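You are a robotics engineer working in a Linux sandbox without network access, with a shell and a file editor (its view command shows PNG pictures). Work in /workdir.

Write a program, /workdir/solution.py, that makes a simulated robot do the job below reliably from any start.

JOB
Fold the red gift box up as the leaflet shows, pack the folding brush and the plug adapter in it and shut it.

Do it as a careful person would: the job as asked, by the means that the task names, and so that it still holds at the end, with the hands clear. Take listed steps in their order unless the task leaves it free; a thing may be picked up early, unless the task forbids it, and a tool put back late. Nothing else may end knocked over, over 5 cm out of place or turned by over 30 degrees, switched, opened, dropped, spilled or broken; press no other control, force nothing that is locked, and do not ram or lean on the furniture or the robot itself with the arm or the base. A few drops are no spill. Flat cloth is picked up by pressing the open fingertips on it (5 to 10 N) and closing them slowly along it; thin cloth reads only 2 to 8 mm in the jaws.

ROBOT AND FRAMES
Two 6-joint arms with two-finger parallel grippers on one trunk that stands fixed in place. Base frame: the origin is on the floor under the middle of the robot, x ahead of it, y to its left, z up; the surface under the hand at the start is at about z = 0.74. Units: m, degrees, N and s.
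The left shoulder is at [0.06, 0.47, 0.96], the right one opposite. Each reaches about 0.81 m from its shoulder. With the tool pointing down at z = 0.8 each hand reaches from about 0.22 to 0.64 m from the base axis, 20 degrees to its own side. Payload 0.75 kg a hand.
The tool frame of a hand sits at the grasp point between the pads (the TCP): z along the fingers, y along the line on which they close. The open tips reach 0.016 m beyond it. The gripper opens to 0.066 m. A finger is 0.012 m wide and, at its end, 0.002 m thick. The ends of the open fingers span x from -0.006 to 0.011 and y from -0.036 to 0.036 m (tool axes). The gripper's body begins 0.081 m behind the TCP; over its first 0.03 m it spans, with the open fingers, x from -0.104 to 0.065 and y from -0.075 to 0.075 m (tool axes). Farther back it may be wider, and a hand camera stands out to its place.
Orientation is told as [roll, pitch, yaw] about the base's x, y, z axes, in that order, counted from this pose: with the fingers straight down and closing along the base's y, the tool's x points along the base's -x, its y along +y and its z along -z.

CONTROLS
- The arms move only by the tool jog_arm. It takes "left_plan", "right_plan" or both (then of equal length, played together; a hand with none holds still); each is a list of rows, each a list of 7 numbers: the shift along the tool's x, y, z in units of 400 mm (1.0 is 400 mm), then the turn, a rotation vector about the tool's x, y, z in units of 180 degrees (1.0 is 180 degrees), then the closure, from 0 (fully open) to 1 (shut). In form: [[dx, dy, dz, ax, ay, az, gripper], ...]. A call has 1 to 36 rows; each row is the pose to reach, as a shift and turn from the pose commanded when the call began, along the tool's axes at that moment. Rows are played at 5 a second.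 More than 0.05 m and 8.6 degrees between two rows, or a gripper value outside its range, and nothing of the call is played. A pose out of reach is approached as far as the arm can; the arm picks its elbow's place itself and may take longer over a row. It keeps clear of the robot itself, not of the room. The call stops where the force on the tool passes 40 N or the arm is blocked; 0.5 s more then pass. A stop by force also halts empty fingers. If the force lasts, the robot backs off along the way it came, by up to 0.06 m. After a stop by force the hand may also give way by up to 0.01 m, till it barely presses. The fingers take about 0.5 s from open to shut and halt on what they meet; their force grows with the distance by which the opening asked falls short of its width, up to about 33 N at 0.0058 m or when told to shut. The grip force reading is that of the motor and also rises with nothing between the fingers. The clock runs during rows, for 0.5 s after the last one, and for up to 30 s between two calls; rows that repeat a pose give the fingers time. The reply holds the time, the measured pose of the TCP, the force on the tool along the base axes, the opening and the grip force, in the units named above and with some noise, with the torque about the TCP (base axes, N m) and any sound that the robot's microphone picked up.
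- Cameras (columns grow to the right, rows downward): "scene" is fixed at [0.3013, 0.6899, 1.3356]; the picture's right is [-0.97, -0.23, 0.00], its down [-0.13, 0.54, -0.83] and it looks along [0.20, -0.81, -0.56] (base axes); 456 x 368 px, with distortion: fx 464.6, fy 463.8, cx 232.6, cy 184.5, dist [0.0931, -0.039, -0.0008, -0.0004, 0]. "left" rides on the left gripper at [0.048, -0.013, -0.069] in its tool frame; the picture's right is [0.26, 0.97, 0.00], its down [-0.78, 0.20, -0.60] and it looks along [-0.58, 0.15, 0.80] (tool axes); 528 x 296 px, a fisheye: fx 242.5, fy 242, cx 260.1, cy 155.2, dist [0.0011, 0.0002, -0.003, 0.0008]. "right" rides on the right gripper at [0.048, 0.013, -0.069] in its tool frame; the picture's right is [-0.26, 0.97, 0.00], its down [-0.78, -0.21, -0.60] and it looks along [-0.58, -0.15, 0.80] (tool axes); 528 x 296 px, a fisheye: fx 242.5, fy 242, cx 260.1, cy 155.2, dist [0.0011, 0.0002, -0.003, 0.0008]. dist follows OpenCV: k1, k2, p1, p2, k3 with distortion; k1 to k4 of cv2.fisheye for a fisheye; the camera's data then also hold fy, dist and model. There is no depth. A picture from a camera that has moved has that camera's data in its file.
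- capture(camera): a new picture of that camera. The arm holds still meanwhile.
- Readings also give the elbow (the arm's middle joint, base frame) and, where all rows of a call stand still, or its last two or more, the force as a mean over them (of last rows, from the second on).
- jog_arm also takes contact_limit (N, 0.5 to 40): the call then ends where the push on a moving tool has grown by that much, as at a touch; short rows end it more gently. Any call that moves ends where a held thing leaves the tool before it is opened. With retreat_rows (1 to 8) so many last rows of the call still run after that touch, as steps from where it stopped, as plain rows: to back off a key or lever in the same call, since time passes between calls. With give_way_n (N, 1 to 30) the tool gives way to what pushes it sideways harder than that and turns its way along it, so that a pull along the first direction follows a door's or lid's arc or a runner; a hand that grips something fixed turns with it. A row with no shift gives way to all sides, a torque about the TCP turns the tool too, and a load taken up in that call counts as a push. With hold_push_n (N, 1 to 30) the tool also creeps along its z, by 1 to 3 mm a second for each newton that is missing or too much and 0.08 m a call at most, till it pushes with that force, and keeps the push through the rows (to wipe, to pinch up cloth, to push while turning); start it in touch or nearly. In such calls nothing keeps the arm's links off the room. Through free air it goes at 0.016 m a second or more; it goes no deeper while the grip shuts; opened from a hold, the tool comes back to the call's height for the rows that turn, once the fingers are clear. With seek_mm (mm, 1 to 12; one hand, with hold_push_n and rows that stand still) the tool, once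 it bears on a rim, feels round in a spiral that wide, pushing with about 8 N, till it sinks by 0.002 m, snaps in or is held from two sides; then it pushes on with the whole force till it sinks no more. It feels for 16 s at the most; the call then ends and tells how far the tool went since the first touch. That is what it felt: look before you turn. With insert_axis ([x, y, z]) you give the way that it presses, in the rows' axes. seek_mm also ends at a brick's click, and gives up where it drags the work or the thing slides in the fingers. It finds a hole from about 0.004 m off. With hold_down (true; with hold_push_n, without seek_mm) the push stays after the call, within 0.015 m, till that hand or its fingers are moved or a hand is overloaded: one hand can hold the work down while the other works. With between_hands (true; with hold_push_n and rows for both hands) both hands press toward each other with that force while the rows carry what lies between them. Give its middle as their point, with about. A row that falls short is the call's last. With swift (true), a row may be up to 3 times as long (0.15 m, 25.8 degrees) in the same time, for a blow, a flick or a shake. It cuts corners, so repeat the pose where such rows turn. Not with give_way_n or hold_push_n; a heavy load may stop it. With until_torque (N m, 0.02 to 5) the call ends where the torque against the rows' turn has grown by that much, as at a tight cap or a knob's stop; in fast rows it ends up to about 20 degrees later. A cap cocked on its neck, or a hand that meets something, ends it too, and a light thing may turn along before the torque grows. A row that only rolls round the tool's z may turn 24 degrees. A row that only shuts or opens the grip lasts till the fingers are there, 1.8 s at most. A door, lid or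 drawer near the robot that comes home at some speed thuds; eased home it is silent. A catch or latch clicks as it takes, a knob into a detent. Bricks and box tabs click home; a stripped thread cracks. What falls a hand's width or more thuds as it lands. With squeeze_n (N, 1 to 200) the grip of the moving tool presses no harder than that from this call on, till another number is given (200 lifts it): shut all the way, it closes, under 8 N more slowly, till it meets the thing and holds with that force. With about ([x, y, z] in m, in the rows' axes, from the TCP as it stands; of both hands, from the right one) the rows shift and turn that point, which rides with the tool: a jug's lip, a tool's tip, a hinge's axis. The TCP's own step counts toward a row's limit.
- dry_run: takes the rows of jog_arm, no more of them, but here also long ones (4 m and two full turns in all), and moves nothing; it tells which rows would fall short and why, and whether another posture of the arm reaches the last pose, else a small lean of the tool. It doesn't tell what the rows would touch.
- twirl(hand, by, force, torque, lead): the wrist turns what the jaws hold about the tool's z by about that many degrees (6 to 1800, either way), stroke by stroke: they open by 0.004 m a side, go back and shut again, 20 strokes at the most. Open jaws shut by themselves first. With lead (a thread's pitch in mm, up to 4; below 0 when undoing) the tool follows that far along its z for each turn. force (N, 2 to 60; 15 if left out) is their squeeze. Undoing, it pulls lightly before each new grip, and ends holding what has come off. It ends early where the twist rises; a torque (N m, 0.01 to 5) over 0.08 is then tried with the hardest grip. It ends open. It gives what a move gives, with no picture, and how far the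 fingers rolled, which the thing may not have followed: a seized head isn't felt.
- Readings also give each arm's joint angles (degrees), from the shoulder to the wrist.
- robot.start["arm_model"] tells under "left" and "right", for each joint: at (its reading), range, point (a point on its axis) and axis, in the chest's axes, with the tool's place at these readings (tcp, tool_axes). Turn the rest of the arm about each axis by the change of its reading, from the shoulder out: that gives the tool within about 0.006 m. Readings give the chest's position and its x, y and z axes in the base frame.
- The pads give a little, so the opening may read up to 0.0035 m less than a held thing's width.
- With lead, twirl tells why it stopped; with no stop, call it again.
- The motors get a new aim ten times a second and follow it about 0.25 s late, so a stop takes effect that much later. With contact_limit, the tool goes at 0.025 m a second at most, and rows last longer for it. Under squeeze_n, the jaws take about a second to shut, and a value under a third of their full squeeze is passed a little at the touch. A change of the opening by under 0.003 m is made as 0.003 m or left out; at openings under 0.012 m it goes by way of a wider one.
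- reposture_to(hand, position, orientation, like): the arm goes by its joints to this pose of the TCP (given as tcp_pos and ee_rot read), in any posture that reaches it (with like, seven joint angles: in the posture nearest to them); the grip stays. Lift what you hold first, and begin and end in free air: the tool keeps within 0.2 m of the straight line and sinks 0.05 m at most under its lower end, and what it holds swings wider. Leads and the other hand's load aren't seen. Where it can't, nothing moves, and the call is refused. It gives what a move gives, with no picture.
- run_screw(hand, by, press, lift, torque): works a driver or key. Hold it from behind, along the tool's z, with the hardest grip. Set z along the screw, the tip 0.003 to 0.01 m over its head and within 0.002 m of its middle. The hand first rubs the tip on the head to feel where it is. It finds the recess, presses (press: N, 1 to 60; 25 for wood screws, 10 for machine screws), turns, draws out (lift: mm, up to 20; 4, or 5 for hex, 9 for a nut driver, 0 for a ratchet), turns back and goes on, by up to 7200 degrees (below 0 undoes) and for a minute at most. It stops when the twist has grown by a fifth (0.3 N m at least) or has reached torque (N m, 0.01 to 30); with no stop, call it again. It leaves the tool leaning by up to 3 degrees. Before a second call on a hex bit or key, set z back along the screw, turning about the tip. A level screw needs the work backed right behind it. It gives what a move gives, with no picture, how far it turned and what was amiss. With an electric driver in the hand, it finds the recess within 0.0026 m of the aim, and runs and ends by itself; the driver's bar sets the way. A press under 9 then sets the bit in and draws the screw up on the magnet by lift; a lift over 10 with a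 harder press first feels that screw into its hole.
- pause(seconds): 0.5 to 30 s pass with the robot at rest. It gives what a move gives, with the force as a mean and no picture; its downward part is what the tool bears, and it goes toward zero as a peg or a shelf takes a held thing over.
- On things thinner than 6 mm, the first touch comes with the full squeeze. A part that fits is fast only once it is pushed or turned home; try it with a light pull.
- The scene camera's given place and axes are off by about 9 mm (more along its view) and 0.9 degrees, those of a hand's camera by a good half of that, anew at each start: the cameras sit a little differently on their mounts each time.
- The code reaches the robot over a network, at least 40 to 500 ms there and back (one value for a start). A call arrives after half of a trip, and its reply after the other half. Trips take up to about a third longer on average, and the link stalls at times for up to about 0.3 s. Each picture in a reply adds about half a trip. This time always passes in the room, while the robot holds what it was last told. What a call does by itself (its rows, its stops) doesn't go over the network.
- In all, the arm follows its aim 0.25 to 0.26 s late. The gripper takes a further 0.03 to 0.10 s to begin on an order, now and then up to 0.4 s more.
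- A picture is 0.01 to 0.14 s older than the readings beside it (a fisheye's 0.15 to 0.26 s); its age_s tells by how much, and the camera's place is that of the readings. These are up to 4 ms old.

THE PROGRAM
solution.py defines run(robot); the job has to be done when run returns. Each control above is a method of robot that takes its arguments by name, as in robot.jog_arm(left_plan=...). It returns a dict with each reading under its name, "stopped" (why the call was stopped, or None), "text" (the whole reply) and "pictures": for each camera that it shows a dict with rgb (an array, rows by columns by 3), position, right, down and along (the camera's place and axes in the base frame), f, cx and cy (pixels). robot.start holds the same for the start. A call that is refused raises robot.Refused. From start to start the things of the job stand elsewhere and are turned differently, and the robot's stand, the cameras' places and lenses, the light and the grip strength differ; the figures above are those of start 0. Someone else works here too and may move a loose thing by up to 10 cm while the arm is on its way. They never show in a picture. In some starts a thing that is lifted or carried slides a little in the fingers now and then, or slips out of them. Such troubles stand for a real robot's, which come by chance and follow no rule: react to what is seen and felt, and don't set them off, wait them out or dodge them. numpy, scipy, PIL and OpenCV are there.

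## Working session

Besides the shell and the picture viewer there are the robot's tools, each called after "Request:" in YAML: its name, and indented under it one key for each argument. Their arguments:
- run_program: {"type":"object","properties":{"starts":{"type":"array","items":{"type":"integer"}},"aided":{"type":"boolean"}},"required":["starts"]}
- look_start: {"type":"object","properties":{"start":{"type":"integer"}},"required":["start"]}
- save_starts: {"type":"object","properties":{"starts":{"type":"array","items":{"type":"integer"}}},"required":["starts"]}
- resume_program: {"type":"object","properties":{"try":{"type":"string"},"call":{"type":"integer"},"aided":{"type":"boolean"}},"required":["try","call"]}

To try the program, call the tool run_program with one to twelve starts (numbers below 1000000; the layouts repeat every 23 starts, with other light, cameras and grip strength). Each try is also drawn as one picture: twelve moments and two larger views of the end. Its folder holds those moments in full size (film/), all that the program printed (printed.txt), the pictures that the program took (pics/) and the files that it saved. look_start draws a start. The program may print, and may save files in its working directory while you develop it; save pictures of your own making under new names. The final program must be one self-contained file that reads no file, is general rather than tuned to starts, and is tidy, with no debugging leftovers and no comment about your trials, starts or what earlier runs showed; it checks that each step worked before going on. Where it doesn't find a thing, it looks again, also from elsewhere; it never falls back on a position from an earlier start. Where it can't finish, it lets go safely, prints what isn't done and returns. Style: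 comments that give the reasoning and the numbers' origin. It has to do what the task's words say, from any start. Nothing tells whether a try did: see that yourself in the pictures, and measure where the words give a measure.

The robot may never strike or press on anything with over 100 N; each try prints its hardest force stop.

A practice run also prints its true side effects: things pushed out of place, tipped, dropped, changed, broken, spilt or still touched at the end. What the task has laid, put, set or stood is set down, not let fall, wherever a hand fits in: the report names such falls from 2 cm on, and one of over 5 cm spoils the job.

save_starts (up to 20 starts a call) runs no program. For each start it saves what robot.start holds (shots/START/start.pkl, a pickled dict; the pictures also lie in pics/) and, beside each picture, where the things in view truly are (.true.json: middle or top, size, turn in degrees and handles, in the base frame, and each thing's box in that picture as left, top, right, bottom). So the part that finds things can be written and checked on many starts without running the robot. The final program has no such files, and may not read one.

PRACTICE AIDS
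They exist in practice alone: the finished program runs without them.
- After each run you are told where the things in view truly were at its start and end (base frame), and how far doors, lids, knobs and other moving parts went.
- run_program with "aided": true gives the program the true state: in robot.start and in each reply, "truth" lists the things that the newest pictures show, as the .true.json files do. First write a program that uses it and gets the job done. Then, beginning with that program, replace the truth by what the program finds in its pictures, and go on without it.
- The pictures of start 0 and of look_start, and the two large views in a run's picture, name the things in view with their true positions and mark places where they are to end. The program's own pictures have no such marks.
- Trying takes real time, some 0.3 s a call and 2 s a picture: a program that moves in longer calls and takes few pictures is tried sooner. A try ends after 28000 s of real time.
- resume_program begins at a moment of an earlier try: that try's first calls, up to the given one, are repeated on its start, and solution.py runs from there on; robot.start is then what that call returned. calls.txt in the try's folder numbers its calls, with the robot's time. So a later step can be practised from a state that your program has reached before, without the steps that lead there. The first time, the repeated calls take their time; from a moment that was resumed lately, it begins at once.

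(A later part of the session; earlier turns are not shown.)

```bash
cd /workdir; cat src/station.py
```

```text
# ------------------------------------------------ where and how to do a step
# The arms reach only parts of the blank, so each step offers its ways as paths in the box's
# frame, and the box is moved when none of them can be followed where it lies.

# `shared` picks the poses during which the other hand holds the box; `suits` may rule out arms and places.
Way = namedtuple("Way", "choice poses gap shared suits", defaults=[slice(None), lambda arm, frame: True])
Plan = namedtuple("Plan", "merit arm way hold")
ENOUGH, PLENTY = 6, 20            # degrees or mm to spare along a way


def straddle(hinge, roll, gap, spin, out=0, along=0, up=0):
    """One fingertip at a crease and the other `gap` farther out, rolled up about the first."""
    return (hinge @ move(out, along, up) @ turn(1, -roll) @ turn(2, -90 * spin) @ DOWN
            @ move(0, spin * gap / 2, 0) @ FINGERTIP)


def pressing(place, heading, tilt, spin, gap):
    """The fingertips down on a place (mm), the hand leaning back from `heading`."""
    T = move(*place) @ turn(2, heading) @ turn(1, -tilt) @ DOWN @ turn(2, spin) @ FINGERTIP
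    return move(0, 0, place[2] - 1000 * apply(T, np.vstack(hand_parts(gap)[:2]))[:, 2].min()) @ T


def raised(box):
    """Points on the card that stands off the table."""
    points = box.points()
    return points[points[:, 2] > 0.008]


def holds(box, places, gap, tilts=(12, 22, 32)):
    """Ways to press the blank down at one of the places, clear of its walls."""
    walls, ways = raised(box), []
    for place, heading, tilt, spin in product(places, range(0, 360, 15), tilts, (0, 180)):
        T = pressing((*place, CARD), heading, tilt, spin, gap)
        poses = np.array([T @ move(0, 0, -30), T])
        if hand_distance(poses, gap, walls).min() > 4:
            ways.append(Way(None, poses, gap))
    return ways


def wall_grips(box):
    """Ways to pinch a standing wall from above: over it, around it and shut on it."""
    ways = []
    for name, spin in product(SIDES + (["front"] if box["inner"] > 80 else []), (1, -1)):
        thick, lean = 10 if name == "front" else CARD, 57 * np.cos(np.radians(box[name]))
        inside, gap = min(lean, 0) + CARD / 2 - thick - 8, abs(lean) + thick + 16
        poses = np.array([straddle(box.hinge(name), 0, gap, spin, inside, up=up) for up in (70, 22)]
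                         + [straddle(box.hinge(name), 0, thick, spin, CARD / 2 - thick, up=22)])
        if box[name] > 40 and hand_distance(poses, gap, box.points(WINGS + ["lid", "flap"])).min() > 10:
            ways.append(Way(name, poses, gap))
    return ways


def partners(way, offers):
    """The other hand's offers that keep clear of a way: the ways, their poses and their distances."""
    if offers is None:
        return None
    poses = np.array([offer.poses for offer in offers])
    hand = apply(way.poses[way.shared], hand_points(way.gap)).reshape(-1, 3)
    room = np.array([hand_distance(offer.poses[-1], offer.gap, hand) for offer in offers])
    keep = np.flatnonzero(room > 5)
    return [offers[k] for k in keep], poses[keep], room[keep]


class Worker(Bench):
    """Chooses among ways, moves the box to suit them, and has the moves that all steps share."""

    def ease(self, arm, T, gap, scenery):
        """What the arm has to spare along true poses: to its limits, the stand, the table's edge and things."""
        q = arm.ik(T)
        slack = arm.slack(q)
        if slack < 0:
            return slack
        return min(slack, arm.off_stand(q, gap).min() + 5, 1000 * (T[:, 1, 3].min() - self.edge) - 15,
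                   hand_distance(T, gap, scenery).min() - 4)

    def plan(self, frame, options, scenery):
        """The best arm, way and hold with the box at `frame`, or None."""
        best = Plan(0, None, None, None)
        for arm, (way, offers) in product(self.arms, options):
            ease = min(self.ease(arm, frame @ way.poses, way.gap, scenery), PLENTY)
            if ease < ENOUGH or not way.suits(arm, frame):
                continue
            if offers is None:
                best = max(best, Plan(ease + PLENTY, arm, way, None), key=lambda plan: plan.merit)
                continue
            other, (hold_ways, poses, room) = self.other(arm), offers
            joints, room = other.ik(frame @ poses), np.minimum(room, PLENTY)
            slack = np.minimum(other.slack(joints), ease)
            bounds = (slack + room) * (slack >= ENOUGH)
            for k in np.argsort(-bounds)[:8]:
                if bounds[k] > best.merit:
                    hold = hold_ways[k]
                    both = min(ease, self.ease(other, frame @ hold.poses, hold.gap, scenery))
                    links = np.vstack(other.parts(joints[k, -1], hold.gap)[-2:])
                    free = np.all(arm.clearance(arm.ik(frame @ way.poses[way.shared]), way.gap, links) > 10)
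                    if free and both >= ENOUGH and both + room[k] > best.merit:
                        best = Plan(both + room[k], arm, way, hold)
        return best if best.arm else None

    def better_place(self, options, scenery):
        """The box's pose that weighs best the way there against what is then to spare."""
        box, distance = self.box, distance_map(scenery)
        card = box.points()[::3]
        low = card[card[:, 2] < 0.07]

        def margin(frames):
            points = apply(frames, low)
            # Flat panels may jut over the table's edge a little; at x = 0.115 the robot begins.
            return np.min([distance[cells_of(points)].min(-1) - 5, 1000 * (points[..., 1].min(-1) - self.edge) + 25,
                           1000 * (apply(frames, card)[..., 0].min(-1) - 0.115)], 0)

        x, y, yaw = np.array(list(product(range(250, 460, 15), range(-290, 200, 20), range(-180, 180, 10)))).T
        degrees = np.abs(wrap(yaw - box["yaw"]))
        cost = np.hypot(x - box["x"], y - box["y"]) / 25 + degrees / (10 if box["inner"] else 4)
        places, now = box.but(x=x, y=y, yaw=yaw).pose, min(margin(box.pose), 0)
        best = -np.inf, None
        for batch in np.array_split(np.argsort(cost), 60):
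            if 2 * PLENTY - cost[batch[0]] < best[0]:
                break
            room = margin(places[batch])
            batch, room = batch[room > 0], room[room > 0]
            slack = np.max([arm.slack(arm.ik(places[batch, None] @ way.poses))
                            for arm, (way, _) in product(self.arms, options)], 0)
            for k, spare, price in zip(batch, slack, cost[batch] + np.maximum(15 - room, 0) / 3):
                if spare >= ENOUGH + 2 and min(spare, PLENTY) + PLENTY - price > best[0]:
                    plan = self.plan(places[k], options, scenery)
                    if (plan and plan.merit - price > best[0]
                            and margin(polyline([box.pose, places[k]], 0.015, 4)).min() > now - 3):
                        best = plan.merit - price, places[k]
        if best[1] is None:
            raise Trouble("there is no place for the box from which the next step can be reached")
        return best[1]

    def shift_box(self, goal, scenery):
        """Slide the box toward a pose, as far as one grip goes: by a wall or, while flat, by pressing on it."""
        path, best = polyline([self.box.pose, goal], 0.012, 3), ((1, 0),)
        for grips in (wall_grips(self.box), holds(self.box, [(0, 0), (0, 185)][:1 + (not self.box["back"])], 66, (12,))):
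            for arm, grip in product(self.arms, grips):
                if self.ease(arm, path[0] @ grip.poses, grip.gap, scenery) > 2:
                    eases = np.array([self.ease(arm, F @ grip.poses, grip.gap, scenery) for F in path] + [0])
                    count = np.argmax(eases <= 2)
                    best = max(best, ((count, eases[:count].min()), arm, grip), key=lambda entry: entry[0])
            if best[0][0] > 1:
                break
        else:
            raise Trouble("the box cannot be taken hold of to move it")
        (count, _), arm, grip = best
        self.clear_for(arm, path[:count] @ grip.poses[-1], grip.gap)
        self.approach(arm, grip.poses[0], grip.gap)
        self.work(arm, grip.poses[1])
        if grip.choice:
            if self.grip(arm, self.box.pose @ grip.poses[2], 10) < 1.2:
                raise Trouble("the wall was missed")
            self.go(arm, *path[1:count] @ grip.poses[2], hold=2)
        else:
            # Fingertips slip on card unless they press hard, and then they lag: so they also push ahead.
            self.go(arm, arm.goal, push=8, hold=1)
            ahead = (path[count - 1] @ grip.poses[1] - arm.goal)[:3, 3]
            self.go(arm, *path[1:count] @ grip.poses[1], push=3.5 * unit(ahead) - 8 * Z, degrees=3, hold=2)
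        F = path[count - 1]
        self.box = self.box.but(x=1000 * F[0, 3], y=1000 * F[1, 3], yaw=np.degrees(np.arctan2(F[1, 0], F[0, 0])))
        self.release(arm, grip.gap, F @ grip.poses[1])
        self.leave(arm, F @ grip.poses[0])
        if not grip.choice:
            self.look()

    def station(self, ways, offers=None):
        """Choose an arm and one of the ways, and for the other arm one of the offers; move the box if need be."""
        options = [(way, partners(way, offers)) for way in ways]
        options = [(way, offers) for way, offers in options if offers is None or offers[0]]
        for _ in range(7):
            scenery = self.scenery()
            plan = self.plan(self.box.pose, options, scenery)
            if plan:
                self.clear_for(plan.arm, self.box.pose @ plan.way.poses, plan.way.gap)
                return plan.arm, plan.way.choice, plan.hold
            self.shift_box(self.better_place(options, scenery), scenery)
        raise Trouble("the box did not get to where the next step can be reached")

    # ---- shared moves

    def clear_for(self, arm, poses, gap):
        """Send the other hand away if it is near this arm's path."""
        other, q = self.other(arm), arm.ik(poses)
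        if not other.busy and hand_distance(other.goal, other.gap, np.vstack([np.vstack(arm.parts(k, gap)) for k in q])) < 40:
            self.park(other)

    def work(self, arm, *poses, **how):
        """Follow poses in the box's frame."""
        self.go(arm, *self.box.pose @ np.array(poses), **how)

    def approach(self, arm, T, gap):
        """Come to a pose in the box's frame and, unless the other hand has the box, make sure it is there."""
        self.reach(arm, self.box.pose @ T, gap)
        arm.busy = True
        if not self.other(arm).busy:
            self.glance(arm)

    def hold(self, arm, way, force):
        self.approach(arm, way.poses[0], way.gap)
        self.work(arm, way.poses[1], step=0.008)
        self.go(arm, arm.goal, push=force, hold=1)

    def grip(self, arm, T, squeeze, push=0.0):
        """Shut the fingers with that force (N) till they go no farther. Gives the opening."""
        for _ in range(6):
            before = arm.gap
            self.go(arm, T, gap=0, push=push, hold=4, squeeze_n=squeeze)
            if abs(arm.gap - before) < 1.5 or arm.gap < 4:
                break
        return arm.gap

    def release(self, arm, gap, T=None):
        if abs(arm.gap - gap) > 3:
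            self.go(arm, arm.goal if T is None else T, gap=gap, hold=5, squeeze_n=200)

    def leave(self, arm, T=None):
        """Draw the hand off, by default along its fingers."""
        self.go(arm, arm.goal @ move(0, 0, -40) if T is None else T)
        arm.busy = False

    def anchor(self, arm, T):
        """The hand has drawn the blank along, and stands at that pose in its frame."""
        shift = 1000 * (arm.now - self.box.pose @ T)[:, 3]
        self.box = self.box.but(x=self.box["x"] + shift[0], y=self.box["y"] + shift[1])

    def back_off(self):
        """After trouble: let go of the card and get the hands off it."""
        for arm in sorted(self.arms, key=lambda arm: -arm.goal[2, 3]):
            moves = [lambda: self.release(arm, min(arm.gap + 16, 66)), lambda: self.leave(arm),
                     lambda: self.go(arm, move(0, 0, 40) @ arm.goal)]
            for step in moves * arm.busy:
                try:
                    step()
                except Trouble:
                    pass
            arm.busy = False

    def persist(self, step, names, done):
        """Repeat a step, which sees to one of the names, until a look shows all of them done."""
        failures = 0
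        while todo := [name for name in names if not done(name)]:
            if failures > 3:
                raise Trouble(f"it did not work with: {', '.join(todo)}".replace("_", " "))
            try:
                step(self, todo)
            except Trouble as trouble:
                print(f"Starting the step over: {trouble}.")
                self.back_off()
            self.look()
            failures += not any(map(done, todo))
```

```bash
cd /workdir; cat src/arm.py src/box.py src/geo.py
```

```text
# -------------------------------------------------------------------- arms

class Trouble(Exception):
    """A step did not go as planned."""


DOWN = turn(1, 180)
LINKS = 0.3059, 0.3, 0.2          # upper arm, forearm, wrist to TCP (arm_model)
KINK = np.radians(11.31)          # the upper arm's bend: its angle less the shoulder's reading
LIMITS = np.radians([[-175, -92.7, -9.3, -175, -105, -175], [175, 81.3, 166.7, 175, 126, 175]])
STIFFNESS = np.degrees([0.9, 4.6, 4.0, 0.6, 0.65, 0.18])  # N m / rad, from pressing on the table
JOINTS = [0, 1, 3, 4, 5, 6]       # of the seven readings; the third never moves


class Arm:
    """Kinematics and servo model of one arm.

    `err` holds what the readings don't know: the base's turn and shift (6), the joints'
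    zero errors (6) and the camera's mount (6). Poses that include it are called true.
    """

    def __init__(self, hand, start):
        self.hand = hand
        self.mirror = np.array([-1, 1, 1, -1, 1, -1]) if hand == "left" else np.ones(6)
        self.kink = np.array([0, KINK, -KINK, 0, 0, 0])
        self.shoulder = np.add(start["arm_model"][hand]["point"][1], start["chest position"])
        self.err = np.zeros(18)
        self.update(start)
        self.mount = inv(self.read) @ camera_pose(start["pictures"][hand])
        self.command = self.read      # the pose last commanded
        self.aim = self.q             # the joints that command is to give
        self.sense = np.zeros(6)      # the way each joint last moved
        self.closure = 0.0
        self.load = None              # the held item's middle in the tool frame, and its half sizes (mm)
        self.busy = False             # at work, and not to be sent out of the way

    def update(self, reply):
        R = Rotation.from_euler("xyz", reply[self.hand + "_ee_rot"], degrees=True).as_matrix()
        self.read = pose(R, reply[self.hand + "_tcp_pos"]) @ DOWN
        q = np.radians(reply[self.hand + "_joint angles"])[JOINTS] * self.mirror + self.kink
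        self.q = self.refine(q, self.read)
        self.gap = 1000 * reply[self.hand + "_finger_gap"]
        self.force = np.array(reply.get(self.hand + "_mean force", reply[self.hand + "_force"]))

    def chain(self, q, err):
        """Frames after each joint, and the tool's."""
        q = np.asarray(q) + err[6:12]
        T, frames = pose(p=self.shoulder) @ twist(err), []
        for i, (axis, length) in enumerate(zip((2, 1, 1, 2, 1, 2), (0, 0, LINKS[0], LINKS[1], 0, 0))):
            T = T @ pose(p=length * Z) @ about(axis, q[..., i])
            frames.append(T)
        return frames + [T @ pose(p=LINKS[2] * Z)]

    def fk(self, q, err=None):
        return self.chain(q, self.err if err is None else err)[-1]

    def nominal(self, q):
        return self.fk(q, np.zeros(18))

    def axes(self, q):
        """Origins and axes of the joints, and the tool's pose."""
        frames = self.chain(q, np.zeros(18))
        axes = [T[:3, k] for T, k in zip(frames, (2, 1, 1, 2, 1, 2))]
        return np.array(frames)[:6, :3, 3], np.array(axes), frames[-1]

    def refine(self, q, read):
        """The joint readings are rounded to 0.1 degrees; the pose reading is finer."""
        at, axes, T = self.axes(q)
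        J = np.vstack([np.cross(axes, T[:3, 3] - at).T, 0.1 * axes.T])
        e = np.r_[read[:3, 3] - T[:3, 3], 0.1 * rotvec(read[:3, :3] @ T[:3, :3].T)]
        return q + np.linalg.solve(J.T @ J + 1e-4 * np.eye(6), J.T @ e)

    def ik(self, T):
        """Joints for true poses, elbow up and wrist not flipped; NaN where out of reach."""
        T = inv(pose(p=self.shoulder) @ twist(self.err)) @ T
        x, y, z = np.moveaxis(T[..., :3, 3] - LINKS[2] * T[..., :3, 2], -1, 0)
        a, b = LINKS[:2]
        cos = (x * x + y * y + z * z - a * a - b * b) / (2 * a * b)
        bend = np.arccos(np.where(np.abs(cos) < 1, cos, np.nan))
        waist = np.arctan2(y, x)
        lift = np.arctan2(np.hypot(x, y), z) - np.arctan2(b * np.sin(bend), a + b * np.cos(bend))
        M = about(1, -lift - bend) @ about(2, -waist) @ T
        wrist = [np.arctan2(M[..., 1, 2], M[..., 0, 2]), np.arccos(np.clip(M[..., 2, 2], -1, 1)),
                 np.arctan2(M[..., 2, 1], -M[..., 2, 0])]
        return np.stack([waist, lift, bend] + wrist, -1) - self.err[6:12]

    def slack(self, q):
        """Degrees left along a joint path (last but one axis) to a limit or a singular posture."""
        room = np.degrees(np.minimum(q - LIMITS[0], LIMITS[1] - q))
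        room[..., 1] *= 2         # a degree at the shoulder is worth more than one at the wrist
        room[..., 2] = np.minimum(room[..., 2], np.degrees(q[..., 2]) - 15)
        room[..., 4] = np.minimum(room[..., 4], np.degrees(q[..., 4]) - 8)
        jump = np.abs(np.diff(q, axis=-2)).max((-1, -2), initial=0) > 2.2
        return np.where(jump, -99, np.nan_to_num(room, nan=-99).min((-1, -2)))

    @property
    def now(self):
        return self.fk(self.q)

    @property
    def goal(self):
        return self.fk(self.aim)

    @property
    def empty(self):
        return self.gap < 66 * (1 - self.closure) + 1.5

    def heading(self, points):
        """The direction (degrees) from the shoulder to points."""
        x, y, _ = np.moveaxis(points - self.shoulder, -1, 0)
        return np.degrees(np.arctan2(y, x))

    def camera(self, q, err=None):
        err = self.err if err is None else err
        return self.fk(q, err) @ self.mount @ twist(err[12:])

    def parts(self, q, gap):
        """Points that span the hand's parts, the forearm and the upper arm."""
        frames = self.chain(q, self.err)
        return [apply(frames[-1], p) for p in hand_parts(gap)] + [apply(frames[i], LINK_POINTS) for i in (2, 1)]

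    def off_stand(self, q, gap):
        """Distance (mm) of the hand from the limit at the robot's stand, which goes by the readings."""
        hand = apply(self.nominal(q), hand_points(gap))
        return 1000 * np.maximum(hand[..., 0] - STAND[0], hand[..., 2] - STAND[1]).min(-1)

    def clearance(self, q, gap, points):
        """Least distance (mm) of hand, load and forearm from the points and the stand, for each posture."""
        frames = self.chain(q, self.err)
        p = apply(inv(frames[2]), points)
        p[..., 2] -= np.clip(p[..., 2], 0, LINKS[1])
        forearm = 1000 * np.linalg.norm(p, axis=-1).min(-1, initial=1) - 45
        # The stand's limit has its own margin, so it weighs less than real things.
        stand = self.off_stand(q, gap)
        stand = np.where(stand > 0, 10 + 3 * stand, stand)
        distances = [hand_distance(frames[-1], gap, points), forearm, stand]
        if self.load:
            outside = 1000 * np.abs(apply(inv(frames[-1] @ self.load[0]), points)) - self.load[1]
            distances.append(block(*np.moveaxis(outside, -1, 0)).min(-1))
        return np.min(distances, 0)

    def lead(self, q, push):
        """The command that brings the soft joints to q and has them push with that force (N).

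        Each joint sags under the links' weight and trails its command by a friction band;
        masses and bands were fitted to free moves.
        """
        at, axes, T = self.axes(q)
        weight = np.zeros(6)
        for mass, centre, n in ((0.8, (at[1] + at[2]) / 2, 2), (0.75, (at[2] + at[4]) / 2, 4),
                                (0.75, apply(T, mm(-15, 0, -120)), 6), (0.1, apply(T, mm(0, 0, -148)), 5)):
            weight[:n] += np.sum(axes[:n] * np.cross(centre - at[:n], -9.81 * mass * Z), 1)
        sag = np.radians([0, 0.158, 0.18, 0.65, 0.45, 0]) * weight
        band = np.radians([0.26, 0.13 + 0.08 * abs(weight[1]), 0.45, 0.12, 0.09, 0.22])
        self.sense = np.clip(self.sense + (q - self.aim) / np.radians(0.08), -1, 1)
        self.aim = q
        return q - sag + self.sense * band + np.cross(axes, T[:3, 3] - at) @ push / STIFFNESS


def closure_for(gap):
    return float(np.clip(1 - gap / 66, 0, 1))


class Body:
    """Plays paths of true poses on the robot and takes pictures."""

    def __init__(self, robot):
        self.robot = robot
        self.arms = [Arm(hand, robot.start) for hand in ("left", "right")]
        self.reply = robot.start

    def call(self, control, **arguments):
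        try:
            reply = getattr(self.robot, control)(**arguments)
        except self.robot.Refused as refusal:
            raise Trouble(f"{control} was refused: {refusal}")
        if "left_tcp_pos" in reply:
            self.reply = reply
            for arm in self.arms:
                arm.update(reply)
        return reply

    def sync(self, arm, q):
        """Go to joints q close by. Rows are relative to the last command; this makes it known exactly."""
        q = arm.lead(q, np.zeros(3))
        T = arm.nominal(q)
        like = np.zeros(7)
        like[JOINTS] = np.degrees((q - arm.kink) * arm.mirror)
        angles = Rotation.from_matrix((T @ DOWN)[:3, :3]).as_euler("xyz", degrees=True)
        self.call("reposture_to", hand=arm.hand, position=T[:3, 3].tolist(), orientation=angles.tolist(),
                  like=like.tolist())
        arm.command = T

    def play(self, arm, joints, gap=None, push=0.0, hold=0, **options):
        self.together([(arm, joints, gap, push)], hold, **options)

    def together(self, tracks, hold=0, **options):
        """Play equally long tracks (arm, joints, gaps in mm, push in N: downward or a vector)."""
        arms, paths = [track[0] for track in tracks], []
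        for arm, joints, gap, push in tracks:
            gaps = np.broadcast_to(66 * (1 - arm.closure) if gap is None else gap, len(joints))
            push = -push * Z if np.isscalar(push) else push
            paths.append([(arm.nominal(arm.lead(q, push)), closure_for(g)) for q, g in zip(joints, gaps)])
        rows, last = [], [arm.command for arm in arms]
        for goals in zip(*paths):
            n = max(len(polyline([A, B], 0.048, 8.3)) - 1 for A, (B, _) in zip(last, goals))
            rows += [[(between(A, B, k / n), c) for A, (B, c) in zip(last, goals)] for k in range(1, n + 1)]
            last = [B for B, _ in goals]
        rows += rows[-1:] * hold
        while rows:
            plans = {arm.hand + "_plan": [] for arm in arms}
            for row in rows[:36]:
                for arm, (T, closure) in zip(arms, row):
                    D = inv(arm.command) @ T
                    plans[arm.hand + "_plan"].append([*D[:3, 3] / 0.4, *rotvec(D[:3, :3]) / np.pi, closure])
            stopped = self.call("jog_arm", **{k: np.array(v).tolist() for k, v in plans.items()}, **options)["stopped"]
            for arm, (T, closure) in zip(arms, row):
                arm.command, arm.closure = arm.read if stopped else T, closure
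            # Card that snaps over between the fingers ends a call as a lost load would; then the rest follows.
            snapped = re.search(r"row (\d+).*left the tool", stopped or "")
            if stopped and (not snapped or any(arm.load for arm in arms)):
                for arm in arms:
                    arm.aim = arm.q
                raise Trouble(f"the arm was stopped: {stopped}")
            rows = rows[min(int(snapped[1]), len(rows) - 1) if snapped else 36:]

    def go(self, arm, *poses, step=0.015, degrees=5, **how):
        """Follow straight pieces through true poses."""
        joints = arm.ik(polyline([arm.goal, *poses], step, degrees))
        if arm.slack(joints) < -4:
            raise Trouble(f"the {arm.hand} arm cannot follow its path")
        self.play(arm, joints[1:], **how)

    def swing(self, arm, *postures, **how):
        """Go through postures along straight lines in joint space."""
        corners = [arm.aim, *postures]
        dense = np.vstack([np.linspace(a, b, int(np.abs(b - a).max() / 0.015) + 2) for a, b in zip(corners, postures)])
        poses, keep = arm.fk(dense), [0]
        for i in range(1, len(dense)):
            d, a = apart(poses[keep[-1]], poses[i])
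            if d > 0.03 or a > 6.5:
                keep.append(i)
        self.play(arm, np.vstack([dense[keep[1:]], postures[-1]]), **how)

    def wait(self, seconds):
        self.call("pause", seconds=seconds)

    def picture(self, arm=None):
        name = arm.hand if arm else "scene"
        pic = dict(self.call("capture", camera=name)["pictures"][name], arm=arm)
        if arm:
            pic.update(q=arm.refine(arm.q, camera_pose(pic) @ inv(arm.mount)), gap=arm.gap)
        return pic


# ----------------------------------------------------------------- the box
# The box's frame has its origin on the table under the middle of the base and +y toward
# the lid. Sizes are in mm, measured on pictures of the flat blank.

CARD = 3.0
Panel = namedtuple("Panel", "parent heading distance corners")


def blank_panels():
    """Each panel hangs on a crease that lies `distance` from the origin, toward `heading`."""
    def whole(*half):
        return np.array(half + tuple((-x, y) for x, y in half[::-1]), float)

    panels = {
        "base": Panel(None, 0, 0, whole((91.5, -66.5), (91.5, 66.5))),
        "front": Panel("base", -90, 66.5, whole((92, -123.5), (92, -66.5))),
        "rim": Panel("front", -90, 123.5, whole((88.8, -130.5), (89, -123.5))),
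        "inner": Panel("rim", -90, 130.5, whole((33, -187), (34.5, -190), (65, -190), (66.5, -187),
                                                (86.5, -187), (88.8, -130.5))),
        "back": Panel("base", 90, 66.5, whole((92, 66.5), (92, 123.8))),
        "lid": Panel("back", 90, 123.8, whole((88, 123.8), (88, 246.6))),
        "flap": Panel("lid", 90, 246.6, whole((82, 246.6), (70.5, 295))),
    }
    side = np.array([(91.5, -63.2), (148.5, -63.2), (148.5, 63.2), (91.5, 63.2)])
    ear = np.array([(94.5, 63.2), (146.5, 63.2), (146.5, 104.3), (137, 122.5), (94.5, 122.5)])
    wing = np.array([(87, 128.3), (96, 130), (107, 137), (117, 148), (127, 163), (137, 182), (137, 221.5),
                     (87, 239.8)])
    for name, k, heading in (("right", 1, 0), ("left", -1, 180)):
        panels[f"{name}_side"] = Panel("base", heading, 91.5, side * (k, 1))
        panels[f"{name}_front_ear"] = Panel(f"{name}_side", -90, 63.2, ear * (k, -1))
        panels[f"{name}_back_ear"] = Panel(f"{name}_side", 90, 63.2, ear * (k, 1))
        panels[f"{name}_wing"] = Panel("lid", heading, 87, wing * (k, 1))
    return panels


PANELS = blank_panels()
SIDES, EARS, WINGS = ([name for name in PANELS if name.endswith(kind)] for kind in ("side", "ear", "wing"))
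CREASES = {name: turn(2, p.heading) @ move(p.distance, 0, CARD / 2) for name, p in PANELS.items()}


def border(corners, step):
    """Points along a polygon, with the direction in which it goes on from each."""
    points, ways = [], []
    for a, b in zip(corners, np.roll(corners, -1, 0)):
        n = int(np.ceil(np.linalg.norm(b - a) / step))
        points += list(np.linspace(a, b, n, endpoint=False))
        ways += [unit(b - a)] * n
    return np.array(points), np.array(ways)


def face(corners, step=12):
    """Points (m) all over a panel, in the middle of the card."""
    ticks = [np.arange(a + step / 2, b - step / 3, step) for a, b in zip(corners.min(0), corners.max(0))]
    grid = np.stack(np.meshgrid(*ticks), -1).reshape(-1, 2)
    inside = [cv2.pointPolygonTest(corners.astype(np.float32), p.tolist(), False) > 0 for p in grid]
    flat = np.vstack([border(corners, 8)[0], grid[np.array(inside, bool)]])
    return np.c_[flat, np.full(len(flat), CARD / 2)] / 1000


FACES = {name: face(panel.corners) for name, panel in PANELS.items()}


class Box(dict):
    """The box's place (x, y in mm, yaw) and the angles of its creases; arrays give stacks of poses."""

    def __missing__(self, name):
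        return 0.0

    def but(self, **changes):
        return Box(self, **changes)

    @property
    def pose(self):
        return move(self["x"], self["y"], 1000 * TABLE) @ turn(2, self["yaw"])

    def frames(self):
        """For each panel the motion that takes it from the flat blank to its place in the box's frame."""
        frames = {"base": np.eye(4)}
        for name, panel in list(PANELS.items())[1:]:
            frames[name] = frames[panel.parent] @ CREASES[name] @ turn(1, -self[name]) @ inv(CREASES[name])
        return frames

    def point(self, name, *flat):
        return apply(self.frames()[name], mm(*flat))

    def hinge(self, name):
        """Frame on the parent's inner face at a crease: x out across it, y along it, z up."""
        return self.frames()[PANELS[name].parent] @ CREASES[name] @ move(0, 0, CARD / 2)

    def points(self, names=PANELS):
        frames = self.frames()
        return np.vstack([apply(frames[name], FACES[name]) for name in names] + [np.zeros((0, 3))])


FLAT = Box()
import re
from collections import namedtuple
from itertools import islice, product

import cv2
import numpy as np
from scipy.optimize import least_squares
from scipy.spatial.transform import Rotation

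# ---------------------------------------------------------------- geometry
# Poses are 4x4 matrices in metres; most helpers also take stacks of them.

X, Y, Z = np.eye(3)
TABLE = 0.74


def mm(*values):
    return np.array(values, float) / 1000


def unit(v):
    return np.asarray(v, float) / np.linalg.norm(v, axis=-1, keepdims=True)


def pose(R=np.eye(3), p=(0, 0, 0)):
    R, p = np.asarray(R, float), np.asarray(p, float)
    T = np.zeros(np.broadcast_shapes(R.shape[:-2], p.shape[:-1]) + (4, 4))
    T[..., :3, :3], T[..., :3, 3], T[..., 3, 3] = R, p, 1
    return T


def rotation(v):
    return cv2.Rodrigues(np.asarray(v, float))[0]


def rotvec(R):
    return Rotation.from_matrix(R).as_rotvec()


def about(axis, radians):
    """Turn about coordinate axis 0, 1 or 2."""
    c, s = np.cos(radians), np.sin(radians)
    i, j = (axis + 1) % 3, (axis + 2) % 3
    T = np.zeros(np.shape(c) + (4, 4))
    T[..., axis, axis] = T[..., 3, 3] = 1
    T[..., i, i], T[..., j, j], T[..., j, i], T[..., i, j] = c, c, s, -s
    return T


def turn(axis, degrees):
    return about(axis, np.radians(degrees))


def move(*millimetres):
    return pose(p=np.stack(np.broadcast_arrays(*millimetres), -1) / 1000)


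def twist(v):
    return pose(rotation(v[:3]), v[3:6])


def inv(T):
    Rt = np.swapaxes(T[..., :3, :3], -1, -2)
    return pose(Rt, -(Rt @ T[..., :3, 3:])[..., 0])


def apply(T, points):
    points = np.asarray(points, float)
    moved = points @ np.swapaxes(T[..., :3, :3], -1, -2)
    return moved + (T[..., None, :3, 3] if points.ndim > 1 else T[..., :3, 3])


def between(A, B, t):
    R = A[:3, :3] @ rotation(t * rotvec(A[:3, :3].T @ B[:3, :3]))
    return pose(R, A[:3, 3] + t * (B[:3, 3] - A[:3, 3]))


def apart(A, B):
    """Distance (m) and angle (degrees) between two poses."""
    cos = (np.sum(A[:3, :3] * B[:3, :3]) - 1) / 2
    return np.linalg.norm(B[:3, 3] - A[:3, 3]), np.degrees(np.arccos(np.clip(cos, -1, 1)))


def polyline(poses, step, degrees):
    """The poses, with straight pieces filled in between them."""
    out = [poses[0]]
    for A, B in zip(poses, poses[1:]):
        d, a = apart(A, B)
        n = int(max(1, np.ceil(d / step), np.ceil(a / degrees)))
        out += [between(A, B, k / n) for k in range(1, n + 1)]
    return np.array(out)


def wrap(degrees):
    return (degrees + 180) % 360 - 180


def camera_pose(pic):
    u, _, vt = np.linalg.svd(np.array([pic["right"], pic["down"], pic["along"]], float).T)
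    return pose(u @ vt, pic["position"])


def project(pic, points):
    """Pixels of points given in the camera's frame."""
    k = pic["dist"]
    x, y, z = np.moveaxis(np.asarray(points, float), -1, 0)
    if pic["model"] == "fisheye":
        r = np.hypot(x, y) + 1e-12
        t = np.minimum(np.arctan2(r, z), 1.7)
        d = t * np.polyval([k[3], k[2], k[1], k[0], 1], t * t) / r
        u, v = x * d, y * d
    else:
        x, y = x / np.maximum(z, 1e-3), y / np.maximum(z, 1e-3)
        r2 = np.minimum(x * x + y * y, 1.5)
        d = np.polyval([k[4], k[1], k[0], 1], r2)
        u = x * d + 2 * k[2] * x * y + k[3] * (r2 + 2 * x * x)
        v = y * d + k[2] * (r2 + 2 * y * y) + 2 * k[3] * x * y
    return np.stack([pic["f"] * u + pic["cx"], pic["fy"] * v + pic["cy"]], -1)


def sample(image, uv):
    uv = uv.astype(np.float32)
    return cv2.remap(image, uv[..., 0], uv[..., 1], cv2.INTER_LINEAR, borderMode=cv2.BORDER_REPLICATE)
```

```bash
cd /workdir; cat src/bench.py src/main.py devrun.py
```

```text
# --------------------------------------------------------------- the bench

class Bench(Body):
    """The robot, with what it knows of the box and the room."""

    def __init__(self, robot):
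        super().__init__(robot)
        self.box = None
        self.loose = []           # creases that were bent since the last look
        self.items = {}           # poses by name of those seen on the table
        self.packed = {}          # the same, in the box's frame, of those that lie well in it
        self.edge = -1.0          # y of the table's right edge
        # Until the table has been surveyed, anything on its far half may be 0.1 m high.
        self.standing = standing_points(0.1 * (CELLS[..., 0] > 0.55))

    def other(self, arm):
        return self.arms[1 - self.arms.index(arm)]

    def scenery(self):
        """Points on what lies and stands around the box."""
        return np.vstack([self.standing] + [item_points(item, self.items[item.name])
                                            for item in ITEMS if item.name in self.items])

    def things(self, arm):
        """Points on all that this arm must not hit."""
        other = self.other(arm)
        card = [apply(self.box.pose, self.box.points())] if self.box else []
        return np.vstack(card + [self.scenery()] + other.parts(other.q, other.gap))

    def route(self, arm, goal, gap):
        """A way through free air: out in a straight line, across by the joints, in in a straight line."""
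        things = self.things(arm)

        def exits(T, gap):
            for back, up in ((0, 0), (0, 50), (50, 0), (50, 50), (0, 110), (90, 0), (60, 110), (0, 170)):
                end = move(0, 0, up) @ T @ move(0, 0, -back)
                q = arm.ik(polyline([T, end], 0.015, 5))
                if arm.slack(q[1:]) > -2:
                    room = arm.clearance(q, gap, things)
                    if room.min() > min(room[0], 8) - 1.5:
                        yield back + up, end, q[-1]

        ways = product(exits(arm.goal, arm.gap), list(exits(goal, gap)), (0, 70, 150))
        best = 8, None
        for (out, start, q0), (back, _, q1), rise in sorted(ways, key=lambda w: w[0][0] + w[1][0] + w[2]):
            middle = arm.ik(move(0, 0, rise) @ arm.fk((q0 + q1) / 2))
            q = np.vstack([np.linspace(q0, middle, 14), np.linspace(middle, q1, 14)])
            if not arm.slack(q) > -2:
                continue
            lowest = 1000 * (apply(arm.fk(q), hand_points(gap))[..., 2].min() - TABLE)
            room = min(arm.clearance(q, max(gap, arm.gap), things).min(), lowest + 10)
            if room > best[0]:
                best = room, ([start] if out else [], [middle, q1] if rise else [q1], [goal] if back else [])
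            if room > 25:
                break
        return best[1]

    def reach(self, arm, goal, gap=None):
        """Bring the hand to a true pose, clear of everything."""
        gap = arm.gap if gap is None else gap
        way = self.route(arm, goal, gap)
        if not way and not self.other(arm).busy and not arm.busy:
            arm.busy = True
            try:
                self.park(self.other(arm))
            finally:
                arm.busy = False
            way = self.route(arm, goal, gap)
        if not way:
            raise Trouble(f"the {arm.hand} arm has no free way")
        out, across, back = way
        if out:
            self.go(arm, *out)
        self.swing(arm, *across, gap=gap)
        self.sync(arm, arm.aim)
        if back:
            self.go(arm, *back, hold=1)

    # ---- looking

    def view(self, arm=None):
        pic = self.picture(arm)
        camera = arm.camera(pic["q"]) if arm else camera_pose(pic)
        return View(pic, camera, [part for arm in self.arms for part in arm.parts(arm.q, arm.gap)])

    def aim_camera(self, arm, target, distance=340, slope=40, veer=0):
        """Put the hand's camera that far (mm) from the target, looking down on it from its own side."""
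        things, gap = self.things(arm), 66 if arm.empty else arm.gap
        changes = product((0, 50, 100, 160), (0, -12, 12, -24), (0, -20, 20, -40, 40))
        for farther, steeper, aside in sorted(changes, key=lambda c: c[0] / 3 + abs(c[1]) + abs(c[2]) * 0.7):
            # The clear part of the picture lies about 21 degrees off the fingers' axis.
            T = (pose(p=target) @ turn(2, arm.heading(target) + veer + aside) @ turn(1, -slope - steeper)
                 @ move(0, 0, distance + farther) @ turn(1, 21) @ DOWN @ move(-48, 0, 69))
            q = arm.ik(T)[None]
            if arm.slack(q) > 5 and arm.clearance(q, gap, things)[0] > 40:
                if apart(T, arm.goal)[0] > 0.03 or apart(T, arm.goal)[1] > 8 or gap > arm.gap + 5:
                    self.reach(arm, T, gap)
                return
        raise Trouble(f"the {arm.hand} hand has no place to look from")

    def overview(self, veer=0):
        """Both hands stand back and look at the box."""
        points = apply(self.box.pose, self.box.points())
        target = (points.min(0) + points.max(0)) / 2
        for arm in sorted(self.arms, key=lambda arm: np.linalg.norm(arm.goal[:3, 3] - target)):
            self.aim_camera(arm, target, veer=veer * np.sign(arm.shoulder[1]))
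        return [self.view(arm) for arm in self.arms]

    def park(self, arm):
        """Out of the other arm's way."""
        side = np.sign(arm.shoulder[1])
        self.reach(arm, move(350, 380 * side, 1020) @ turn(2, -30 * side) @ DOWN)

    def expect(self, **angles):
        """Take it that creases now stand at these angles, until the next look."""
        self.box = self.box.but(**angles)
        self.loose += [name for name in angles if name not in self.loose]

    def look(self):
        """See where the box is and how its loose creases stand; if that fails, from other sides too."""
        for veer in (0, -30, 25):
            views = self.overview(veer)
            box = see_box(views, self.box, self.loose)
            if mismatch(views, box) > 0.04:
                bent = [name for name in PANELS if self.box[name]]
                again = see_box(views, search_box(views, self.box, 140, 48)[0], bent)
                box = min(box, again, key=lambda box: mismatch(views, box))
            if mismatch(views, box) < 0.08:
                self.box, self.loose = box, []
                return
        raise Trouble("the box does not look as it should")

    def glance(self, arm):
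        """A last look from just over the work: it takes out what is left of this arm's errors."""
        views = [self.view(arm)]
        box = see_box(views, self.box, shift=3)
        if mismatch(views, box) > 0.1 or apart(box.pose, self.box.pose)[0] > 0.012:
            raise Trouble("the box is not where it was")
        self.box = box

    def find_blank(self, veer):
        """Search the scene picture and, if that isn't enough, the hands' pictures from more and more places."""
        def search(views):
            return search_box(views, Box(x=380, y=-80, yaw=0), 300, 180)

        views = [self.view()]
        for y in (None, 0, -200, 200):
            if y is not None:
                for arm in self.arms:
                    self.aim_camera(arm, mm(380, y, 740), distance=400)
                views += [self.view(arm) for arm in self.arms] + [self.view()]
            box, share = search(views)
            if share > 0.35:
                self.box = box
                self.box, share = search(views + self.overview(veer))
                if share > 0.45:
                    return
        raise Trouble("the flat box was not found")

    def calibrate(self):
        """Find the blank and the arms' errors; anew if the blank was moved meanwhile."""
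        for arm in self.arms:
            self.sync(arm, arm.q)
        for attempt, veer in enumerate((0, -30, 25, 0)):
            self.find_blank(veer)
            sights, views = {arm: [] for arm in self.arms}, []

            def note(view):
                sight = sight_of(view, self.box)
                views.append(view)
                if sight:
                    sights[view.pic["arm"]].append(sight)
                    self.box, good = fit_errors(sights, self.box)
                    return good

            for view in self.overview():
                note(view)
            for arm in self.arms:
                self.park(self.other(arm))
                pic = views[self.arms.index(arm)].pic
                for q in telling_postures(arm, pic, self.box, self.things(arm), 10, attempt):
                    if self.route(arm, arm.fk(q), 66):
                        self.reach(arm, arm.fk(q), 66)
                        note(self.view(arm))
            last = self.overview()
            good = [note(view) for view in last][-1]
            for view in views:
                view.camera = view.pic["arm"].camera(view.pic["q"])
            before, after = (see_box(pair, self.box) for pair in (views[:2], last))
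            shift, angle = apart(before.pose, after.pose)
            if good and min(good) >= 9 and shift < 0.003 and angle < 1:
                return views
        raise Trouble("the arms could not be calibrated")

    def sweep(self, x):
        """Pictures of a strip across the table, x mm ahead."""
        views = []
        for arm in self.arms:
            side = np.sign(arm.shoulder[1])
            for y in (-190, -40, 110, 260):
                self.aim_camera(arm, mm(x, side * y, 740), distance=310, slope=35)
                views.append(self.view(arm))
        return views

    def note_item(self, item, views, allowed=True):
        """Search the table, short of the leaflets at its far edge. Tells whether the item was found."""
        x, y, _ = np.moveaxis(CELLS, -1, 0)
        allowed = allowed & (x > 0.15) & (x < 0.73) & (y > self.edge) & (distance_map(self.standing) > 12)
        T, score = find_item(item, views, allowed)
        if score > 0.38:
            self.items[item.name] = T
        return score > 0.38

    def survey(self, views):
        """Learn where the table ends and what is on it."""
        views = views[-2:] + self.sweep(580)
        self.edge = table_edge(views, self.box)
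        self.standing = standing_points(neighbour_heights(views))
        for item in ITEMS:
            self.note_item(item, views)


# ----------------------------------------------------------------- the job

def stages(bench):
    """The leaflet's steps: what is to be done, by which step, to what, and how it shows to be done."""
    def past(angle):
        return lambda name: bench.box[name] > angle

    return [("raise the sides", raise_side, SIDES, past(35)),
            ("set the sides upright", overbend_side, SIDES, past(78)),
            ("fold the ears in", fold_ear, EARS, past(65)),
            ("raise the front wall", raise_front, ["front"], past(30)),
            ("roll the inner wall over", roll_inner_wall, ["inner"], past(80)),
            ("raise the lid's wings", raise_wing, WINGS, past(50)),
            ("raise the flap and the back wall", raise_back, ["back"], past(25)),
            ("pack the brush and the adapter", pack_item, [item.name for item in ITEMS], bench.packed.__contains__),
            ("crease the lid", crease_lid, ["lid"], past(9)),
            ("tuck the wings and the flap in", tuck_lid, ["lid"], past(66)),
            ("press the lid flush", press_lid, ["lid"], past(86))]


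def run(robot):
    bench = Worker(robot)
    todo = stages(bench)
    try:
        bench.survey(bench.calibrate())
        while todo:
            bench.persist(*todo[0][1:])
            todo.pop(0)
        print("The box is folded, packed and shut.")
    except Trouble as trouble:
        bench.back_off()
        print(f"Giving up: {trouble}. Not done: {'; '.join(stage[0] for stage in todo)}.")

# ======================= dev wrapper
import pickle,os,sys,traceback,time
np.set_printoptions(linewidth=200,suppress=True,precision=1)
NAMES={'lid':'lid','lid flap':'flap','back wall':'back','left lid wing':'left_wing','right lid wing':'right_wing','left front ear':'left_front_ear','right front ear':'right_front_ear','left back ear':'left_back_ear','right back ear':'right_back_ear','left side':'left_side','right side':'right_side','front wall':'front','wall top':'rim','inner wall':'inner'}
SHORT={n:(''.join(w[0] for w in n.split('_')).upper() if '_' in n else n) for n in PANELS}
PIV={'lid':(0,123.8),'flap':(0,246.6),'back':(0,66.5),'left_wing':(-87,185.5),'right_wing':(87,185.5),'left_front_ear':(-120.7,-63.2),'right_front_ear':(120.7,-63.2),'left_back_ear':(-120.7,63.2),'right_back_ear':(120.7,63.2),'left_side':(-91.5,0),'right_side':(91.5,0),'front':(0,-66.5),'rim':(0,-123.5),'inner':(0,-130.5)}
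def truth_box(things,old=None,guess=None):
    T={t['name'].replace('red gift box ',''):t for t in things}
    B=Box(old or {}); parts={NAMES[k]:t for k,t in T.items() if k in NAMES}
    for n,t in parts.items(): B[n]=t['now']
    t=T.get('red gift box')
    if t: B.update(x=t['centre'][0]*1000,y=t['centre'][1]*1000,yaw=t['yaw'])
    if 'inside' in T: B['yaw']=T['inside']['yaw']
    ref=guess or old
    if ref and abs(wrap(B['yaw']-ref['yaw']))>135: B['yaw']=wrap(B['yaw']+180)
    def known(n): return n=='base' or (n in parts and known(PANELS[n][0]))
    use=[n for n in parts if known(PANELS[n][0])]
    if use:
        x0=np.array([B['x'],B['y'],B['yaw']],float)
        def res(x):
            b=B.but(x=x[0],y=x[1],yaw=x[2]); fr=b.frames(); F=b.pose
            return np.r_[np.concatenate([(apply(F@fr[n],mm(*PIV[n],1.5))-parts[n]['pivot'])[:2]*1000 for n in use]),(x-x0)*([1,1,1] if t else [.001,.001,.01])]
        x=least_squares(res,x0,max_nfev=5).x; B.update(x=x[0],y=x[1],yaw=x[2])
    B.seen=set(parts); B.lift=(t['centre'][2]-.7415,t.get('tilt')) if t else None
    return B
def brief(B,skip=True):
    return '(%.0f %.0f %.1f) '%(B['x'],B['y'],B['yaw'])+' '.join('%s%s%.0f'%(SHORT[n],'=' if n in getattr(B,'seen',PANELS) else '~',B[n]) for n in PANELS if n!='base' and abs(B[n])>1.5 and not(skip and n in SIDES+EARS+['front'] and abs(B[n]-88.5)<2.6) and not(skip and n in('rim','inner') and abs(B['inner']-98)<3 and abs(B['rim']-81)<3))+(' UP%.0f,%s'%(B.lift[0]*1000,B.lift[1]) if getattr(B,'lift',None) and (B.lift[0]>.0015 or (B.lift[1] or 0)>1) else '')
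class DevBench(Worker):
    def __init__(s,robot):
        s.calls=0; s.log=[]; s.seen=robot.start.get('truth',[]); s._tb=None; s._old=None; s.npic=0; s.wall=0
        super().__init__(robot)
    def call(s,control,**k):
        t=time.time(); r=super().call(control,**k); s.calls+=1; s.wall+=time.time()-t
        if 'truth' in r: s.seen=r['truth']; s._old=s._tb or s._old; s._tb=None
        for l in r['text'].split('\n'):
            if any(w in l for w in('heard','stopped','short')) and 'truth' not in l: print('   ',s.calls,'NOTE',l[:200])
        return r
    def view(s,arm=None):
        v=super().view(arm); s.npic+=1
        s.log.append(dict(call=s.calls,pic={k:(x.hand if k=='arm' and x else x) for k,x in v.pic.items()},camera=v.camera,open=np.packbits(v.open>0),truth=s.seen,box=s.box and dict(s.box),err=[a.err for a in s.arms]))
        return v
    @property
    def true(s):
        if s._tb is None: s._tb=truth_box(s.seen,s._old,s.box)
        return s._tb
    def tell(s,a,tag=''):
        if not s.seen: print(s.calls,tag,a.hand[0],'gap %.1f'%a.gap); return
        F=inv(s.box.pose); T=F@a.now; D=F@a.goal
        P=apply(inv(s.true.pose)@a.now,np.array([[3,k*a.gap/2,16] for k in(1,-1)])/1000)*1000
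        f=lambda v,n=0:','.join('%.*f'%(n,x) for x in v)
        print(s.calls,tag,a.hand[0],'off',f((T[:3,3]-D[:3,3])*1000),'tips',f(P[0],1),f(P[1],1),'F',f(F[:3,:3]@a.force),'gap %.1f'%a.gap,brief(s.true))
    def mark(s,name):
        rb,lg=s.robot,s.log; s.robot=None; s.log=[]
        pickle.dump(s,open('ck_%s_%d.pkl'%(name,s.calls),'wb')); s.robot,s.log=rb,lg; print('MARK',name,s.calls,'pics',s.npic,'wall %.0f cpu %.0f sim %.0f'%(s.wall,time.process_time(),s.reply['time_s']))
    def diff(s):
        if not s.seen: return brief(s.box)
        B,T=s.box,s.true
        return brief(B)+' | err %.0f %.0f %.1f '%(B['x']-T['x'],B['y']-T['y'],wrap(B['yaw']-T['yaw']))+' '.join('%s%+.0f'%(SHORT[n],B[n]-T[n]) for n in T.seen if abs(B[n]-T[n])>3.5)+(' UP%.0f,%s'%(T.lift[0]*1000,T.lift[1]) if T.lift and (T.lift[0]>.0015 or (T.lift[1] or 0)>1) else '')
    verbose=False
    def together(s,tracks,hold=0,**o):
        try: super().together(tracks,hold,**o)
        finally:
            if s.verbose:
                for t in tracks:
                    if t[0].busy: s.tell(t[0],'    ')
    def look(s):
        MM.clear()
        try: super().look()
        finally: print(s.calls,'look',' '.join(MM),s.diff())
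    def glance(s,arm):
        MM.clear(); B=s.box
        try: super().glance(arm)
        finally: print(s.calls,' glance',arm.hand[0],' '.join(MM),'%.1f %.1f %.1f'%tuple(s.box[k]-B[k] for k in('x','y','yaw')))
    def station(s,*a):
        r=super().station(*a); print(s.calls,'station',r[0].hand[0].upper(),r[1] if len(str(r[1]))<40 else ''); return r
    def shift_box(s,goal,sc):
        super().shift_box(goal,sc); print(s.calls,' shifted',s.diff())
    def grip(s,arm,*a,**k):
        g=super().grip(arm,*a,**k); s.tell(arm,'  grip'); return g
    def anchor(s,*a):
        B=s.box; super().anchor(*a); print(s.calls,'  anchor %.1f %.1f'%(s.box['x']-B['x'],s.box['y']-B['y']),s.diff().split('|')[-1])
MM=[]; _mm=mismatch
def mismatch(*a):
    r=_mm(*a); MM.append('%.3f'%r); return r
_fi=find_item
def find_item(*a):
    r=_fi(*a); print('   find',a[0].name[:4],'%.2f'%r[1],r[0][:2,3]*1000); return r
def chain(b,resumed,upto=99):
    if not resumed: b.survey(b.calibrate()); print(b.diff(),'edge %.3f'%b.edge); b.stage=0; b.mark('s0')
    for k,(what,step,names,done) in enumerate(stages(b)):
        if b.stage<=k<upto:
            print('==',k,what); b.persist(step,names,done); b.stage=k+1; b.mark('s%d'%(k+1))
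def run(robot):
    sys.stdout=open('dev.txt','w',buffering=1)
    if robot.start['time_s']>0.5: b=pickle.load(open('/workdir/resume.pkl','rb')); b.robot=robot
    else: b=DevBench(robot)
    try: body(b,robot.start['time_s']>0.5)
    except Exception: traceback.print_exc(file=sys.stdout)
    finally: pickle.dump(b.log,open('log.pkl','wb'))
```

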